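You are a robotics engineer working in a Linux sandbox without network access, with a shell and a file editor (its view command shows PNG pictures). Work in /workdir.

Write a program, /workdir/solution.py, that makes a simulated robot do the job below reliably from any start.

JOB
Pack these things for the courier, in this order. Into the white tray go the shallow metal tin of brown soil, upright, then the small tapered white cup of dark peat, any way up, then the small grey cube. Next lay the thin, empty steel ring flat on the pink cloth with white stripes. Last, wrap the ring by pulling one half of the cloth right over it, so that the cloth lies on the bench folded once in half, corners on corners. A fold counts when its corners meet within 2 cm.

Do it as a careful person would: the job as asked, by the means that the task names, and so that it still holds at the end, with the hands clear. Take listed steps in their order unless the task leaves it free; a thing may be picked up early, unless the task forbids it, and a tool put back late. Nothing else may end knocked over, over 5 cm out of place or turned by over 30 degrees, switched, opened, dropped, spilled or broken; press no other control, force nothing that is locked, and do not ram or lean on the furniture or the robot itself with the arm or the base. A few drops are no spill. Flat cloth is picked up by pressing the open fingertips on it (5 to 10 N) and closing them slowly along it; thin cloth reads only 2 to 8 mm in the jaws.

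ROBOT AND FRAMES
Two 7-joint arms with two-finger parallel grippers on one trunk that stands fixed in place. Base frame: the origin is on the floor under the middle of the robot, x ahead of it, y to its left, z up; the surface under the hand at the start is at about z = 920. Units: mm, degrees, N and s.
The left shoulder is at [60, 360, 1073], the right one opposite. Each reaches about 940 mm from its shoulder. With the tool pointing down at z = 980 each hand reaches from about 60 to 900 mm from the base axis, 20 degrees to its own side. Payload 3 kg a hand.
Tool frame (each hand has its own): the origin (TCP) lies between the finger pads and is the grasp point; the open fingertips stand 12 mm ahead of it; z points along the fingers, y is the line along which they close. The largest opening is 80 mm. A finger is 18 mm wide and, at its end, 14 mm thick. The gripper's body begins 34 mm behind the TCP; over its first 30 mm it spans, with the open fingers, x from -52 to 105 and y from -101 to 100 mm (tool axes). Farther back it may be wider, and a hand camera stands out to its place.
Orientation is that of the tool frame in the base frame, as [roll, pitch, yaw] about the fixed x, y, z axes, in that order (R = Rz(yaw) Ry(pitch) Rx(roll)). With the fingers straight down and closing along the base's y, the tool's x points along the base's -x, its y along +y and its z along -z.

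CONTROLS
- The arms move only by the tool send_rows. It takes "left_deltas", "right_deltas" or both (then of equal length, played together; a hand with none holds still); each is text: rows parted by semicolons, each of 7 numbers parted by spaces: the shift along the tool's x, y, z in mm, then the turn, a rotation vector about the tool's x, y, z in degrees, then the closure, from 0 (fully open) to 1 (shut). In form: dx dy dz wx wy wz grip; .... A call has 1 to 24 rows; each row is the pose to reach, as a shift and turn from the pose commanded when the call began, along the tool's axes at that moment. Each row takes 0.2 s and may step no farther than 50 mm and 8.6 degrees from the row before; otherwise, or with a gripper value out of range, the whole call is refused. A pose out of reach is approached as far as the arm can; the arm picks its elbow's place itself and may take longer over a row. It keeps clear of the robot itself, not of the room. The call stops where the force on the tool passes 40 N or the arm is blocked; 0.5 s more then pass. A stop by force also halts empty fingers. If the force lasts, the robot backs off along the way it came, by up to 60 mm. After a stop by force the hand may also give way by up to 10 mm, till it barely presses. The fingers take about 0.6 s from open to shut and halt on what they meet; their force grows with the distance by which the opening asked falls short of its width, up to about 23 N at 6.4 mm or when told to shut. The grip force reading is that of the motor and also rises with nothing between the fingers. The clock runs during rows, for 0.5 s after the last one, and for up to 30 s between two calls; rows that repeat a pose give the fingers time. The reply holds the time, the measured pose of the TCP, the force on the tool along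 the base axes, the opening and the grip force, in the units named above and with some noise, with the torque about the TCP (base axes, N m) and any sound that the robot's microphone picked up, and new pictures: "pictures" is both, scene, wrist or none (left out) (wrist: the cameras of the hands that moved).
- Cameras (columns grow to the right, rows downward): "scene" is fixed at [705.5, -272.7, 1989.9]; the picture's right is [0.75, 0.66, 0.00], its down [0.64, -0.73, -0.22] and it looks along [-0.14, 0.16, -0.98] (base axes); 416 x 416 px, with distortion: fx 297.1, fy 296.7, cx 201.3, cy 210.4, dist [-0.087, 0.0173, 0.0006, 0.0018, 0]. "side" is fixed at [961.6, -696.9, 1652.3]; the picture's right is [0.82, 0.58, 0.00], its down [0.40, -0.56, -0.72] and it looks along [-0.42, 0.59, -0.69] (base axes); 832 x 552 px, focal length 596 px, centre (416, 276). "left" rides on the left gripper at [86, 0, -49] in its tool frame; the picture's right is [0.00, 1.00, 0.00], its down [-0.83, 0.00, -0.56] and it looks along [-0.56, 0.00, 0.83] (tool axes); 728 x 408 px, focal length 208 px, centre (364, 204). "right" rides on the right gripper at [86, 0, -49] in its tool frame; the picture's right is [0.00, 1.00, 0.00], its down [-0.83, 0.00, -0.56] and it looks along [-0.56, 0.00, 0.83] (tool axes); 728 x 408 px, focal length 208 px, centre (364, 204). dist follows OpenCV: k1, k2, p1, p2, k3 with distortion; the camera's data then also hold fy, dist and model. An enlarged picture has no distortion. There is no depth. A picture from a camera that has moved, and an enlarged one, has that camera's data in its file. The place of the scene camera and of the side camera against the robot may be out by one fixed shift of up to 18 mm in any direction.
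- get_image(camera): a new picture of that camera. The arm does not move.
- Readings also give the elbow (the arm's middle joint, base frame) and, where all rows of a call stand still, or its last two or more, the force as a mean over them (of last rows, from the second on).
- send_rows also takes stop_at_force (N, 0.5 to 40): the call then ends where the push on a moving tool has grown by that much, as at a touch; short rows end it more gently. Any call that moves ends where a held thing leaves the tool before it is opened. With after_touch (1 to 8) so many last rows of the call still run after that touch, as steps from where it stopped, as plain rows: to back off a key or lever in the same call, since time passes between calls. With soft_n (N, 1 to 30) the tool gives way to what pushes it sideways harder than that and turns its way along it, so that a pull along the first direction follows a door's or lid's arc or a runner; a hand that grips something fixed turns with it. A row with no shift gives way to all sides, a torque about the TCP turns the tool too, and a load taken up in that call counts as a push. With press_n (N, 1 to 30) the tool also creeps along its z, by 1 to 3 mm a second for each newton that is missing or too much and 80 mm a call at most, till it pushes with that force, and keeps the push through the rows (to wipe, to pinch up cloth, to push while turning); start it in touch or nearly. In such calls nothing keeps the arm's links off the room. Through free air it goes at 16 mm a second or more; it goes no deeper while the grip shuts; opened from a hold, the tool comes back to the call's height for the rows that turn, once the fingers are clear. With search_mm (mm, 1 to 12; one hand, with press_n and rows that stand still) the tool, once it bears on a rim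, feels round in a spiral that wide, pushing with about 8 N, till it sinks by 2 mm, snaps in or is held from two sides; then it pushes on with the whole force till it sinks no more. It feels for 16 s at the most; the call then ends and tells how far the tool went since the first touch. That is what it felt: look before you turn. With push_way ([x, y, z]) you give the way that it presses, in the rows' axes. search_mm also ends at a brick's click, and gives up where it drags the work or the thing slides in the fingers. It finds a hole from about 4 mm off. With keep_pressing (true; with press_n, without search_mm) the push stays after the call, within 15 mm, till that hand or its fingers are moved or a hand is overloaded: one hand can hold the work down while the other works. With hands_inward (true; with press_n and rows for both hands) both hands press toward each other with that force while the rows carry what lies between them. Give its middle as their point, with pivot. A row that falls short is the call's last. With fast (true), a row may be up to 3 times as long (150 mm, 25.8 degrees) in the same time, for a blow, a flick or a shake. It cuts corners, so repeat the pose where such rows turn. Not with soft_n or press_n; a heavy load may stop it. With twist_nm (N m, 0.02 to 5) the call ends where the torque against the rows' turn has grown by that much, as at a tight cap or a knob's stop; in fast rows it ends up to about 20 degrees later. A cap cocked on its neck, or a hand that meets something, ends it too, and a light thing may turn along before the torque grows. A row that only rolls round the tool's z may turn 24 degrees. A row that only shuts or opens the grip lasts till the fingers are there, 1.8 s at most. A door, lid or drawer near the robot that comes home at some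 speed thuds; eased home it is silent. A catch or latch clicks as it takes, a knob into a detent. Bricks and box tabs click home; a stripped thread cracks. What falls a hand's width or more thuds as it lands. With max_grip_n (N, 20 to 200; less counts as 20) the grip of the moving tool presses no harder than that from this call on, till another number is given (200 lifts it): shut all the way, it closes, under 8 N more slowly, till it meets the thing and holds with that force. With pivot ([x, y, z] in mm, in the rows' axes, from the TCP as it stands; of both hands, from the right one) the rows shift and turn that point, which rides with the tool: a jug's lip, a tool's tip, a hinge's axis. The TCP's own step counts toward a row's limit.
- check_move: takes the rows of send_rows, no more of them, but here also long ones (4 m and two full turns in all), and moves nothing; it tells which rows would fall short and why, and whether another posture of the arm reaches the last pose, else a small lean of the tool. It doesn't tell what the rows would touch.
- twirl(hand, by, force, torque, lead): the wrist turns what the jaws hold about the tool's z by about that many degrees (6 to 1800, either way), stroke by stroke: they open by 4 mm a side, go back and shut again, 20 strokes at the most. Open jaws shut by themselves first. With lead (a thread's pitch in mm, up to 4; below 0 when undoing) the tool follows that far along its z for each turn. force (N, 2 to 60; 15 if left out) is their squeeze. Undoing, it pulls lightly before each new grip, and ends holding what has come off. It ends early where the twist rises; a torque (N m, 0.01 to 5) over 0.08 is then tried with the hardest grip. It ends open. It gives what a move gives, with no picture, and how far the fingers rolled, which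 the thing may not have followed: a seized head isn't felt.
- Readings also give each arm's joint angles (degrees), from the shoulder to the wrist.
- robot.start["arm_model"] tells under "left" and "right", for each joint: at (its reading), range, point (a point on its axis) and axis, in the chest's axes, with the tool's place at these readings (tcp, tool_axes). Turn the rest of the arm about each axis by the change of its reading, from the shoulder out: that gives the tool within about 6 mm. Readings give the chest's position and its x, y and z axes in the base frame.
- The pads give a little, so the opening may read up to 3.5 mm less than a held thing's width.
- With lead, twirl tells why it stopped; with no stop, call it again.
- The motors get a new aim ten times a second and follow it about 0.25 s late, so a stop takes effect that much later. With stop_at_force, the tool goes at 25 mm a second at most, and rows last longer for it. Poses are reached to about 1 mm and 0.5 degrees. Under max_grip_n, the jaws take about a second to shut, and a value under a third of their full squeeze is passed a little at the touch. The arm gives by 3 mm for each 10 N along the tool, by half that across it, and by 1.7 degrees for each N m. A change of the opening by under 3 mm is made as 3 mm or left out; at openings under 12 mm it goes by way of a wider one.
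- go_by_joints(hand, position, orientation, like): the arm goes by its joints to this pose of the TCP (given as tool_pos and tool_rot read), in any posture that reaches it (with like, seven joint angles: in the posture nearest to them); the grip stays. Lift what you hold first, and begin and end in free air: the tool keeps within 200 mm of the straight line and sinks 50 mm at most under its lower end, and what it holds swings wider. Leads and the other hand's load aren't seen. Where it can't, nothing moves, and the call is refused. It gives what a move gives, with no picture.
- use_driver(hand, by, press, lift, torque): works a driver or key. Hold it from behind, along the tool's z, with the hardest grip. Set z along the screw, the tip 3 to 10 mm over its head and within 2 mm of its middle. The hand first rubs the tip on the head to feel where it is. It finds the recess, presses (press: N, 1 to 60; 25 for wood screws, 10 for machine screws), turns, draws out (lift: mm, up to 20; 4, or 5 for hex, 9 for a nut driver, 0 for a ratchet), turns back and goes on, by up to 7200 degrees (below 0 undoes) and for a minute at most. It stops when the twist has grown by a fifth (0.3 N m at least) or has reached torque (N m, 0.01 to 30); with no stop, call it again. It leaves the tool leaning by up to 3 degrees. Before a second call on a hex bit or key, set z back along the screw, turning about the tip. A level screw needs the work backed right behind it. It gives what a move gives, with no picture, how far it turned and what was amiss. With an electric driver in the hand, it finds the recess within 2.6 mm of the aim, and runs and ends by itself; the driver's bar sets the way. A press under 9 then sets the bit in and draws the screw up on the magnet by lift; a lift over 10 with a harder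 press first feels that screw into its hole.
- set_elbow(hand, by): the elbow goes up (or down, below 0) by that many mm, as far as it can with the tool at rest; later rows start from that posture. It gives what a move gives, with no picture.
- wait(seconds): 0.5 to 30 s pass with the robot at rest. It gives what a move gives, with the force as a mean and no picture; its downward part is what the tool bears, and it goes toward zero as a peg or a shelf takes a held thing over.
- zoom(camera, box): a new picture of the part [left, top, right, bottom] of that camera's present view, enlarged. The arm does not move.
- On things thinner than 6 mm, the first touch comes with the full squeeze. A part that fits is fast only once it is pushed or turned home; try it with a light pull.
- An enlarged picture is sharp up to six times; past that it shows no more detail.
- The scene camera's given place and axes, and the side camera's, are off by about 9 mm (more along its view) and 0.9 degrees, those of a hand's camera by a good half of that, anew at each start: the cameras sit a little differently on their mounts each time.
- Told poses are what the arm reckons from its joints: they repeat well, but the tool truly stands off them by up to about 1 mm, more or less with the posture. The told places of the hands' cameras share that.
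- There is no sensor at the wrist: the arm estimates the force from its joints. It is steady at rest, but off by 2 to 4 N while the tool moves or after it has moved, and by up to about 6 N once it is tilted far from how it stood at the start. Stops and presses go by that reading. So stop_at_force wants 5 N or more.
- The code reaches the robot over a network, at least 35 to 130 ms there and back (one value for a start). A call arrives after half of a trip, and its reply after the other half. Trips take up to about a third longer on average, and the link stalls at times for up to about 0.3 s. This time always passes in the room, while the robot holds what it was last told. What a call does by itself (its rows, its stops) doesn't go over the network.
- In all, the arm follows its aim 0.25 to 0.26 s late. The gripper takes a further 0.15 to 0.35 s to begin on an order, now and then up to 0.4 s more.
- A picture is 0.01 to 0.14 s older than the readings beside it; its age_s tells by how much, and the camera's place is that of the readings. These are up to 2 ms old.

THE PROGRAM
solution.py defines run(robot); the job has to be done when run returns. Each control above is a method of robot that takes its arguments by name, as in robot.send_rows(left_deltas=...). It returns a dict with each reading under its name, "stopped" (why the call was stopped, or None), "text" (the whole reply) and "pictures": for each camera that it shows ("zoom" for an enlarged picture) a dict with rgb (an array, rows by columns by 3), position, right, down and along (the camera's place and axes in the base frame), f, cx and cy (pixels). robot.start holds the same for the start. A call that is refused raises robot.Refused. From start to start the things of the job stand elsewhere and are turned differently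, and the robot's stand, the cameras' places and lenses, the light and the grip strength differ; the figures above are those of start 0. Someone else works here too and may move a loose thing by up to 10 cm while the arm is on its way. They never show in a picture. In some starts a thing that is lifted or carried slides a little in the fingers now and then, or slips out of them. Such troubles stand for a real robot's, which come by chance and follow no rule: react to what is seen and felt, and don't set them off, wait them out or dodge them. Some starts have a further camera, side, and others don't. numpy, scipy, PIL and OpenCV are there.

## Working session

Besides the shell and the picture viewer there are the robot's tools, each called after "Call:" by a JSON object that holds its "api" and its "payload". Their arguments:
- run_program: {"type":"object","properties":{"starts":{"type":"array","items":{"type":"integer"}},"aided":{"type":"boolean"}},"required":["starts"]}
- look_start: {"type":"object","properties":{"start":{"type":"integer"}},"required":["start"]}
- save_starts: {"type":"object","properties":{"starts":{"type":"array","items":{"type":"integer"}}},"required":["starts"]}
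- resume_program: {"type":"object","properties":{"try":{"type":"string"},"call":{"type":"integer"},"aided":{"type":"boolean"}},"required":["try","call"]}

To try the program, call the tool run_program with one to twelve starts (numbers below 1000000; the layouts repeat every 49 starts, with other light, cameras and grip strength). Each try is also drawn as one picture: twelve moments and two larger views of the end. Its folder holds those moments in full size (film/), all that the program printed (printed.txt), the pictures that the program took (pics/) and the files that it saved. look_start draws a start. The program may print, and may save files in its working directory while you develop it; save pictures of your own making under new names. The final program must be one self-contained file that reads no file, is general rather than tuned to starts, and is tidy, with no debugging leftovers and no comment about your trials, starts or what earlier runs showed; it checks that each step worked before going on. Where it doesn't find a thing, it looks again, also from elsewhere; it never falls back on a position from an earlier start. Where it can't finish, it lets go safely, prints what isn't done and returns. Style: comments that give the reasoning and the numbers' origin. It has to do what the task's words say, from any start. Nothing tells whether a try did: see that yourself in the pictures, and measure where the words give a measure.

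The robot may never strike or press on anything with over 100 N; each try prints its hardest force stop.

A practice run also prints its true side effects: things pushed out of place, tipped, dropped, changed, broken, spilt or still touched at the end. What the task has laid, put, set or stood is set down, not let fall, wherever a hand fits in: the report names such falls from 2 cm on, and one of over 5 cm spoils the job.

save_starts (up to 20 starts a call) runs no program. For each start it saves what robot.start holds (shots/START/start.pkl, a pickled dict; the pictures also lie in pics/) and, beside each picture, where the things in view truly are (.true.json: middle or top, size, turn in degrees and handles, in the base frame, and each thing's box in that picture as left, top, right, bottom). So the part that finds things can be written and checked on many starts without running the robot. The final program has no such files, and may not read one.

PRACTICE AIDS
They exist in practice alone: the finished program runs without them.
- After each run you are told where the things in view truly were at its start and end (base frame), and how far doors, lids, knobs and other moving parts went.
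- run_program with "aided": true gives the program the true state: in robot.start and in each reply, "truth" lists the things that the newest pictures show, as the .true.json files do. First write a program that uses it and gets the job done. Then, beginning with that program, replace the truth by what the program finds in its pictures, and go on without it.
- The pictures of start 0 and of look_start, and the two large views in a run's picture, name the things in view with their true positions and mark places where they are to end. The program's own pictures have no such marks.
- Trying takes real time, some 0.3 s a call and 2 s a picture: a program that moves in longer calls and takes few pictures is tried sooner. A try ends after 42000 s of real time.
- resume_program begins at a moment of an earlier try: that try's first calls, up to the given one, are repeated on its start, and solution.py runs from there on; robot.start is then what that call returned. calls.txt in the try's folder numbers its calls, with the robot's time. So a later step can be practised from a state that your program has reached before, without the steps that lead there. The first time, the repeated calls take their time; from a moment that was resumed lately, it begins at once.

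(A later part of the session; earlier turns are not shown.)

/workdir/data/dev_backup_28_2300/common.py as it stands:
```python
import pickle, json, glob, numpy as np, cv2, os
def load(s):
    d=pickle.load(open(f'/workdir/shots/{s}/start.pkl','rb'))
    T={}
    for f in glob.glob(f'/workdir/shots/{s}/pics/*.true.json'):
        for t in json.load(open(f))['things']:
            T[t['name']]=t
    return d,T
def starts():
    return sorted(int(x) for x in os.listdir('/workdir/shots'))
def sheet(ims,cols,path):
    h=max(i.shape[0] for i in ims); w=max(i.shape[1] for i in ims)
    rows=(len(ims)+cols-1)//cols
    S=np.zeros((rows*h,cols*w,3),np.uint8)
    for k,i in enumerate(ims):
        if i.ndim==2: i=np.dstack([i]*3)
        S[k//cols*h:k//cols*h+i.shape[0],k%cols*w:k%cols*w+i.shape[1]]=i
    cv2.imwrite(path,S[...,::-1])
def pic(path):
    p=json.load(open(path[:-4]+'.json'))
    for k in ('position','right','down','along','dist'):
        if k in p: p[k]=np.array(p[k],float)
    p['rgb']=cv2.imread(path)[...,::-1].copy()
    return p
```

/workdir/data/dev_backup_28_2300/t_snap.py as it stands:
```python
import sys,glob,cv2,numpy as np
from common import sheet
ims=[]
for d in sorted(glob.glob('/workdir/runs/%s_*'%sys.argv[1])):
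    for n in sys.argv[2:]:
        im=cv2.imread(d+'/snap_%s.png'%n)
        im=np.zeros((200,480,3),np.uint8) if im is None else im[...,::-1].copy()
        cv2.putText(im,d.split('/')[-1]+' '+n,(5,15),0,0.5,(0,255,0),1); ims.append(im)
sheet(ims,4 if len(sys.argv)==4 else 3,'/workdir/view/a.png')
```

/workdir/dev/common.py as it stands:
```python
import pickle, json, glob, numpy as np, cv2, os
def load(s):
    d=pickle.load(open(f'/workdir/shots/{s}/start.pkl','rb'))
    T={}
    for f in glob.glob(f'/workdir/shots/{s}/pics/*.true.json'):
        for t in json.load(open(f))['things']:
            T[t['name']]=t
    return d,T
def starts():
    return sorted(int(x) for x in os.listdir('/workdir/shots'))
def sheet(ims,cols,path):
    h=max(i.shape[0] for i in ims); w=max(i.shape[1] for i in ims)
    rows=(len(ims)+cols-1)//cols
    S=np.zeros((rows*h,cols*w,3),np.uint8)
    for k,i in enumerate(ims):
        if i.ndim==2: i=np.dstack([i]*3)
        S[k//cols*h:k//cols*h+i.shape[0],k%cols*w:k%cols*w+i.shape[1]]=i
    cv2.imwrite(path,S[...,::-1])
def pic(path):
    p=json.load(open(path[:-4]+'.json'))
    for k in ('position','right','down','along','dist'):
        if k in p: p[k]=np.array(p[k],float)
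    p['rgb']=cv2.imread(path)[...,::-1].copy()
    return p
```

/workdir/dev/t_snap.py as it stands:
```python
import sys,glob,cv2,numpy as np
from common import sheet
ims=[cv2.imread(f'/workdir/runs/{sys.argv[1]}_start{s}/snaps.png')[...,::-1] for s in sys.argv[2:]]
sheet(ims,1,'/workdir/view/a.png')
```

Call:
{"api": "run_program", "payload": {"starts": [0,49,1,50], "aided": true}}

```text
start 0: the program ran to its end; ended at 60 s after 43 calls; force stops 0; side effects: none; picture: runs/019_start0/film.png
truly, at the start (base frame, mm): wet soil tin middle [763.0, 356.0, 934.0], turned -86.0 degrees; sample tray middle [783.0, 69.0, 935.0], turned 133.0 degrees; peat crucible middle [462.0, 81.0, 940.0], turned 16.0 degrees; test mortar cube middle [701.0, 192.0, 945.0], turned 165.0 degrees; specimen ring middle [659.0, -436.0, 930.0], turned -85.0 degrees; dish cloth middle [523.0, -129.0, 921.0], its own corners [[525.0, 93.0, 921.0], [310.0, -119.0, 921.0], [519.0, -340.0, 921.0], [734.0, -127.0, 921.0]], 100% lying open; island right side top [636.0, -141.0, 920.0], turned -135.0 degrees
truly, at the end (base frame, mm): wet soil tin middle [763.0, 356.0, 934.0], turned -86.0 degrees; sample tray middle [783.0, 69.0, 935.0], turned 133.0 degrees; peat crucible middle [462.0, 81.0, 940.0], turned 16.0 degrees; test mortar cube middle [701.0, 192.0, 945.0], turned 165.0 degrees; specimen ring middle [546.0, -101.0, 931.0], turned -84.0 degrees; dish cloth middle [569.0, -84.0, 925.0], its own corners [[518.0, 86.0, 921.0], [511.0, 68.0, 929.0], [717.0, -141.0, 930.0], [726.0, -135.0, 921.0]], 52% lying open; island right side top [636.0, -141.0, 920.0], turned -135.0 degrees; rubber bung middle [920.0, -15.0, 934.0], turned -135.0 degrees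; red clay sample bag middle [990.0, -170.0, 929.0]; rubber stamp middle [820.0, -424.0, 959.0], turned -45.0 degrees
ok

start 49: the program ran to its end; ended at 58 s after 40 calls; force stops 0; side effects: none; picture: runs/019_start49/film.png
truly, at the start (base frame, mm): wet soil tin middle [763.0, 356.0, 934.0], turned -86.0 degrees; sample tray middle [783.0, 69.0, 935.0], turned 133.0 degrees; peat crucible middle [462.0, 81.0, 940.0], turned 17.0 degrees; test mortar cube middle [701.0, 192.0, 945.0], turned 165.0 degrees; specimen ring middle [659.0, -435.0, 930.0], turned -85.0 degrees; dish cloth middle [523.0, -129.0, 921.0], its own corners [[525.0, 94.0, 921.0], [310.0, -119.0, 921.0], [519.0, -339.0, 921.0], [734.0, -127.0, 921.0]], 100% lying open; island right side top [636.0, -141.0, 920.0], turned -135.0 degrees
truly, at the end (base frame, mm): wet soil tin middle [763.0, 356.0, 934.0], turned -86.0 degrees; sample tray middle [783.0, 69.0, 935.0], turned 133.0 degrees; peat crucible middle [462.0, 81.0, 940.0], turned 17.0 degrees; test mortar cube middle [701.0, 192.0, 945.0], turned 165.0 degrees; specimen ring middle [544.0, -98.0, 931.0], turned -85.0 degrees; dish cloth middle [569.0, -83.0, 925.0], its own corners [[515.0, 86.0, 921.0], [513.0, 69.0, 929.0], [718.0, -140.0, 931.0], [726.0, -134.0, 921.0]], 51% lying open; island right side top [636.0, -141.0, 920.0], turned -135.0 degrees; rubber bung middle [920.0, -15.0, 934.0], turned -135.0 degrees; red clay sample bag middle [990.0, -170.0, 929.0]; rubber stamp middle [820.0, -424.0, 959.0], turned -45.0 degrees
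truly, parts that move: core cabinet right drawer slides from 0 (shut) to 360 (open) mm: 0 at the start, 0 to 0 on the way, 0 at the end; core cabinet left drawer slides from 0 (shut) to 360 (open) mm: 0 at the start, 0 to 0 on the way, 0 at the end
ok

start 1: the program ran to its end; ended at 54 s after 41 calls; force stops 0; side effects: none; picture: runs/019_start1/film.png
truly, at the start (base frame, mm): wet soil tin middle [386.0, 203.0, 934.0], turned 9.0 degrees; sample tray middle [569.0, 159.0, 935.0], turned 4.0 degrees; peat crucible middle [416.0, 130.0, 940.0], turned 168.0 degrees; test mortar cube middle [422.0, 290.0, 945.0], turned -90.0 degrees; specimen ring middle [817.0, 20.0, 930.0], turned -51.0 degrees; dish cloth middle [511.0, -121.0, 921.0], its own corners [[355.0, 37.0, 921.0], [353.0, -265.0, 921.0], [657.0, -274.0, 921.0], [659.0, 29.0, 921.0]], 100% lying open; island right side top [600.0, -50.0, 920.0], turned -90.0 degrees; rubber stamp middle [930.0, -120.0, 959.0], turned 0.0 degrees; rubber bung middle [725.0, 240.0, 934.0], turned -90.0 degrees
truly, at the end (base frame, mm): wet soil tin middle [386.0, 203.0, 934.0], turned 9.0 degrees; sample tray middle [569.0, 159.0, 935.0], turned 4.0 degrees; peat crucible middle [416.0, 130.0, 940.0], turned 168.0 degrees; test mortar cube middle [422.0, 290.0, 945.0], turned -90.0 degrees; specimen ring middle [476.0, -118.0, 931.0], turned -51.0 degrees; dish cloth middle [447.0, -120.0, 924.0], its own corners [[368.0, 37.0, 921.0], [367.0, -266.0, 921.0], [373.0, -262.0, 925.0], [383.0, 31.0, 926.0]], 50% lying open; island right side top [600.0, -50.0, 920.0], turned -90.0 degrees; core cabinet left drawer middle [532.0, -130.0, 613.0], slid to 0.0 (shut 0.0, open 360.0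); rubber bung middle [725.0, 240.0, 934.0], turned -90.0 degrees
truly, parts that move: core cabinet left drawer slides from 0 (shut) to 360 (open) mm: 0 at the start, 0 to 0 on the way, 0 at the end
ok

start 50: the program ran to its end; ended at 51 s after 38 calls; force stops 0; side effects: none; picture: runs/019_start50/film.png
truly, at the start (base frame, mm): wet soil tin middle [386.0, 203.0, 934.0], turned 9.0 degrees; sample tray middle [569.0, 159.0, 935.0], turned 4.0 degrees; peat crucible middle [416.0, 130.0, 940.0], turned 168.0 degrees; test mortar cube middle [422.0, 290.0, 945.0], turned -90.0 degrees; specimen ring middle [817.0, 20.0, 930.0], turned -51.0 degrees; dish cloth middle [511.0, -121.0, 921.0], its own corners [[355.0, 37.0, 921.0], [353.0, -265.0, 921.0], [657.0, -274.0, 921.0], [659.0, 29.0, 921.0]], 100% lying open; island right side top [600.0, -50.0, 920.0], turned -90.0 degrees; rubber bung middle [725.0, 240.0, 934.0], turned -90.0 degrees; rubber stamp middle [930.0, -120.0, 959.0], turned 0.0 degrees; red clay sample bag middle [870.0, 180.0, 929.0]
truly, at the end (base frame, mm): wet soil tin middle [386.0, 203.0, 934.0], turned 9.0 degrees; sample tray middle [569.0, 159.0, 935.0], turned 4.0 degrees; peat crucible middle [416.0, 130.0, 940.0], turned 168.0 degrees; test mortar cube middle [422.0, 290.0, 945.0], turned -90.0 degrees; specimen ring middle [473.0, -116.0, 931.0], turned -52.0 degrees; dish cloth middle [444.0, -118.0, 925.0], its own corners [[369.0, 40.0, 921.0], [362.0, -263.0, 921.0], [368.0, -258.0, 928.0], [383.0, 35.0, 926.0]], 51% lying open; island right side top [600.0, -50.0, 920.0], turned -90.0 degrees; core cabinet left drawer middle [532.0, -130.0, 613.0], slid to 0.0 (shut 0.0, open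 360.0); rubber bung middle [725.0, 240.0, 934.0], turned -90.0 degrees
truly, parts that move: core cabinet left drawer slides from 0 (shut) to 360 (open) mm: 0 at the start, 0 to 0 on the way, 0 at the end
ok
```

```bash
cd /workdir/dev; cat fold_results.txt; python t_snap.py 019 0 49 1 50
```

```text
== 019_start50 way 179 src [3, 2] {}
top             | -10  28 102 |  -5  27 112 
land            | -11  28   9 |  -5  28  17 
m 0 13 40 0     |  15  28  19 |   0  16  30 
m 47 6 40 0     |  38  27   7 |  36  23  12 
m 67 5 40 0     |  38  28   4 |  44  22   4 
p 7             |  38  27   4 |  44  22   2 
m 67 50 40 0    |  37  28   5 |  42  22   7 
MISS            | -14  -5   5 =16 |  -6  -5   7 =10 
== 019_start1 way 179 src [3, 2] {}
top             | -10  26 100 |   6  26 111 
land            | -12  26   9 |   5  27  15 
m 0 13 40 0     |  17  25  20 |   6  19  30 
m 25 7 40 0     |  35  26  11 |  37  22   8 
m 47 7 40 0     |  38  26   5 |  39  22   7 
p 7             |  37  25   4 |  42  20   2 
m 36 50 0 0     |  37  27   5 |  42  22   4 
MISS            | -15  -6   5 =17 |  -6  -4   4 =8 
== 019_start0 way 44 src [1, 2] {'way': 44}
top             | -12  28 103 |  -8  29 103 
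land            | -12  27   8 |  -7  29   7 
m 0 13 40 0     |  20  26  22 |  18  24  20 
m 25 7 40 0     |  27  26  19 |  24  24  20 
m 47 7 40 0     |  40  25   4 |  39  23   8 
p 7             |  39  24   3 |  40  23   4 
m 36 50 0 0     |  37  25   8 |  38  24   9 
MISS            | -18  -8   8 =21 | -11  -2   9 =14 
== 019_start49 way 44 src [1, 2] {'way': 44}
top             | -11  28 103 |  -9  29 104 
land            | -12  28   9 |  -9  30  11 
m 0 13 40 0     |  21  25  21 |  20  26  20 
m 47 6 40 0     |  41  24   7 |  40  26   6 
m 67 5 40 0     |  42  24   2 |  41  26   4 
p 7             |  42  22   2 |  41  26   4 
m 67 50 40 0    |  41  24   8 |  38  26  10 
MISS            | -13 -11   8 =19 | -10  -1  10 =14 
```

View /workdir/view/a.png

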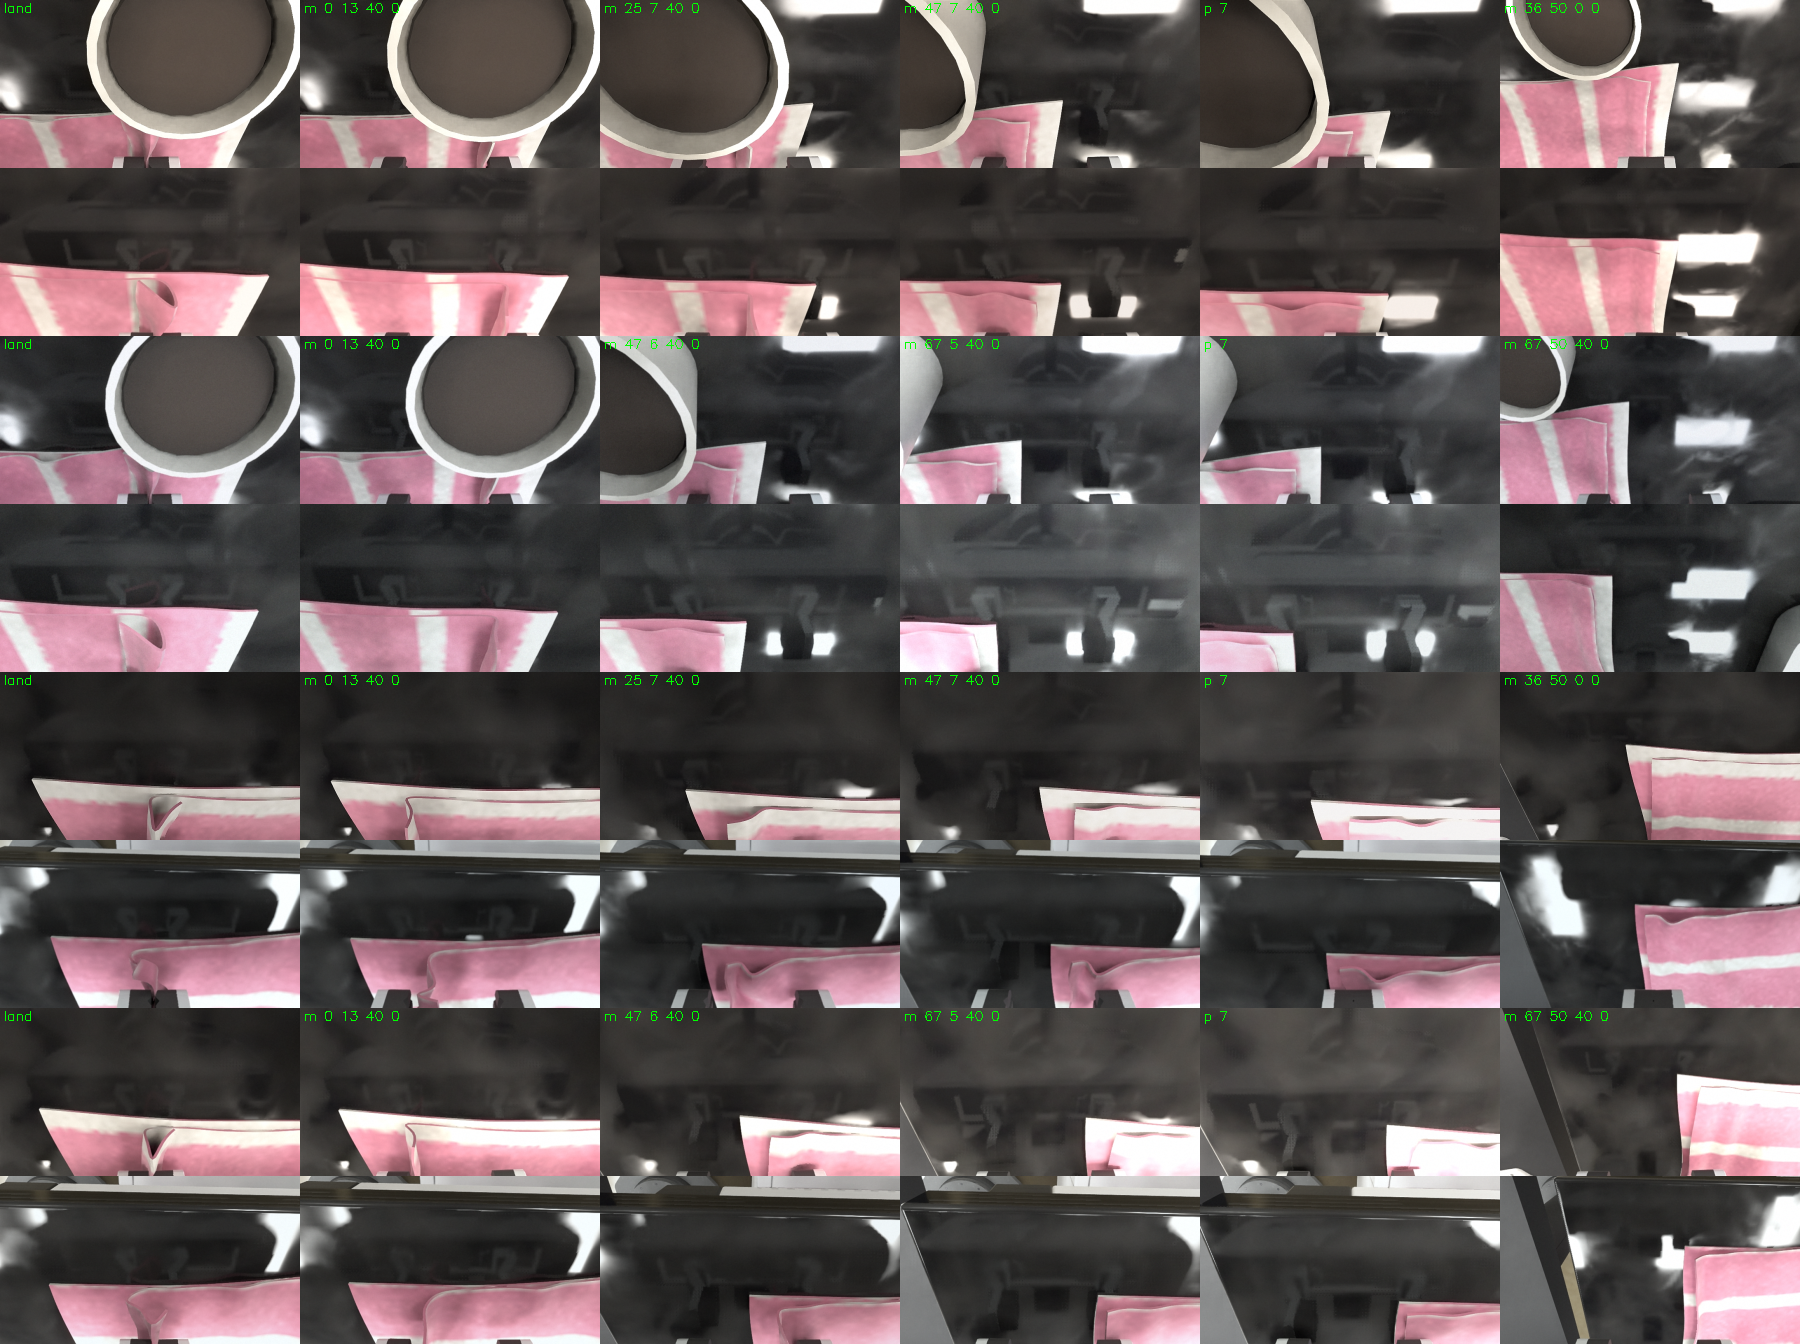

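```bash
cd /workdir; ls; ls dev; wc -l dev/*.py
```

```text
data
dev
pics
runs
shots
solution.py
start0
view
__pycache__
a_base.py
b_see.py
build.py
c_arm.py
col.py
common.py
d_plan.py
e_job.py
ed.py
final.py
fold1.py
fold_results.txt
fold_results_014.txt
fold_results_015.txt
fold_results_016.txt
fold_results_017.txt
frozen.txt
lib.py
p1.py
rail.py
rail2.py
rep.py
replay.py
sh.py
t_cloth.py
t_cloth2.py
t_edge.py
t_edge2.py
t_end.py
t_fk.py
t_gap.py
t_mask.py
t_mis.py
t_plan.py
t_rail.py
t_see.py
t_shift.py
t_snap.py
t_tray.py
t_tray2.py
variants.json
wrap.py
x_fold.py
x_rel.py
   235 dev/a_base.py
   451 dev/b_see.py
    16 dev/build.py
   168 dev/c_arm.py
    29 dev/col.py
    24 dev/common.py
   230 dev/d_plan.py
   470 dev/e_job.py
    12 dev/ed.py
  1452 dev/final.py
    40 dev/fold1.py
    50 dev/lib.py
   110 dev/p1.py
    31 dev/rail.py
    34 dev/rail2.py
    18 dev/rep.py
    18 dev/replay.py
     3 dev/sh.py
    19 dev/t_cloth.py
     9 dev/t_cloth2.py
    13 dev/t_edge.py
    10 dev/t_edge2.py
     8 dev/t_end.py
     3 dev/t_fk.py
    11 dev/t_gap.py
    10 dev/t_mask.py
    10 dev/t_mis.py
    29 dev/t_plan.py
    19 dev/t_rail.py
    30 dev/t_see.py
    11 dev/t_shift.py
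     4 dev/t_snap.py
    18 dev/t_tray.py
    10 dev/t_tray2.py
    47 dev/wrap.py
    64 dev/x_fold.py
    46 dev/x_rel.py
  3762 total
```

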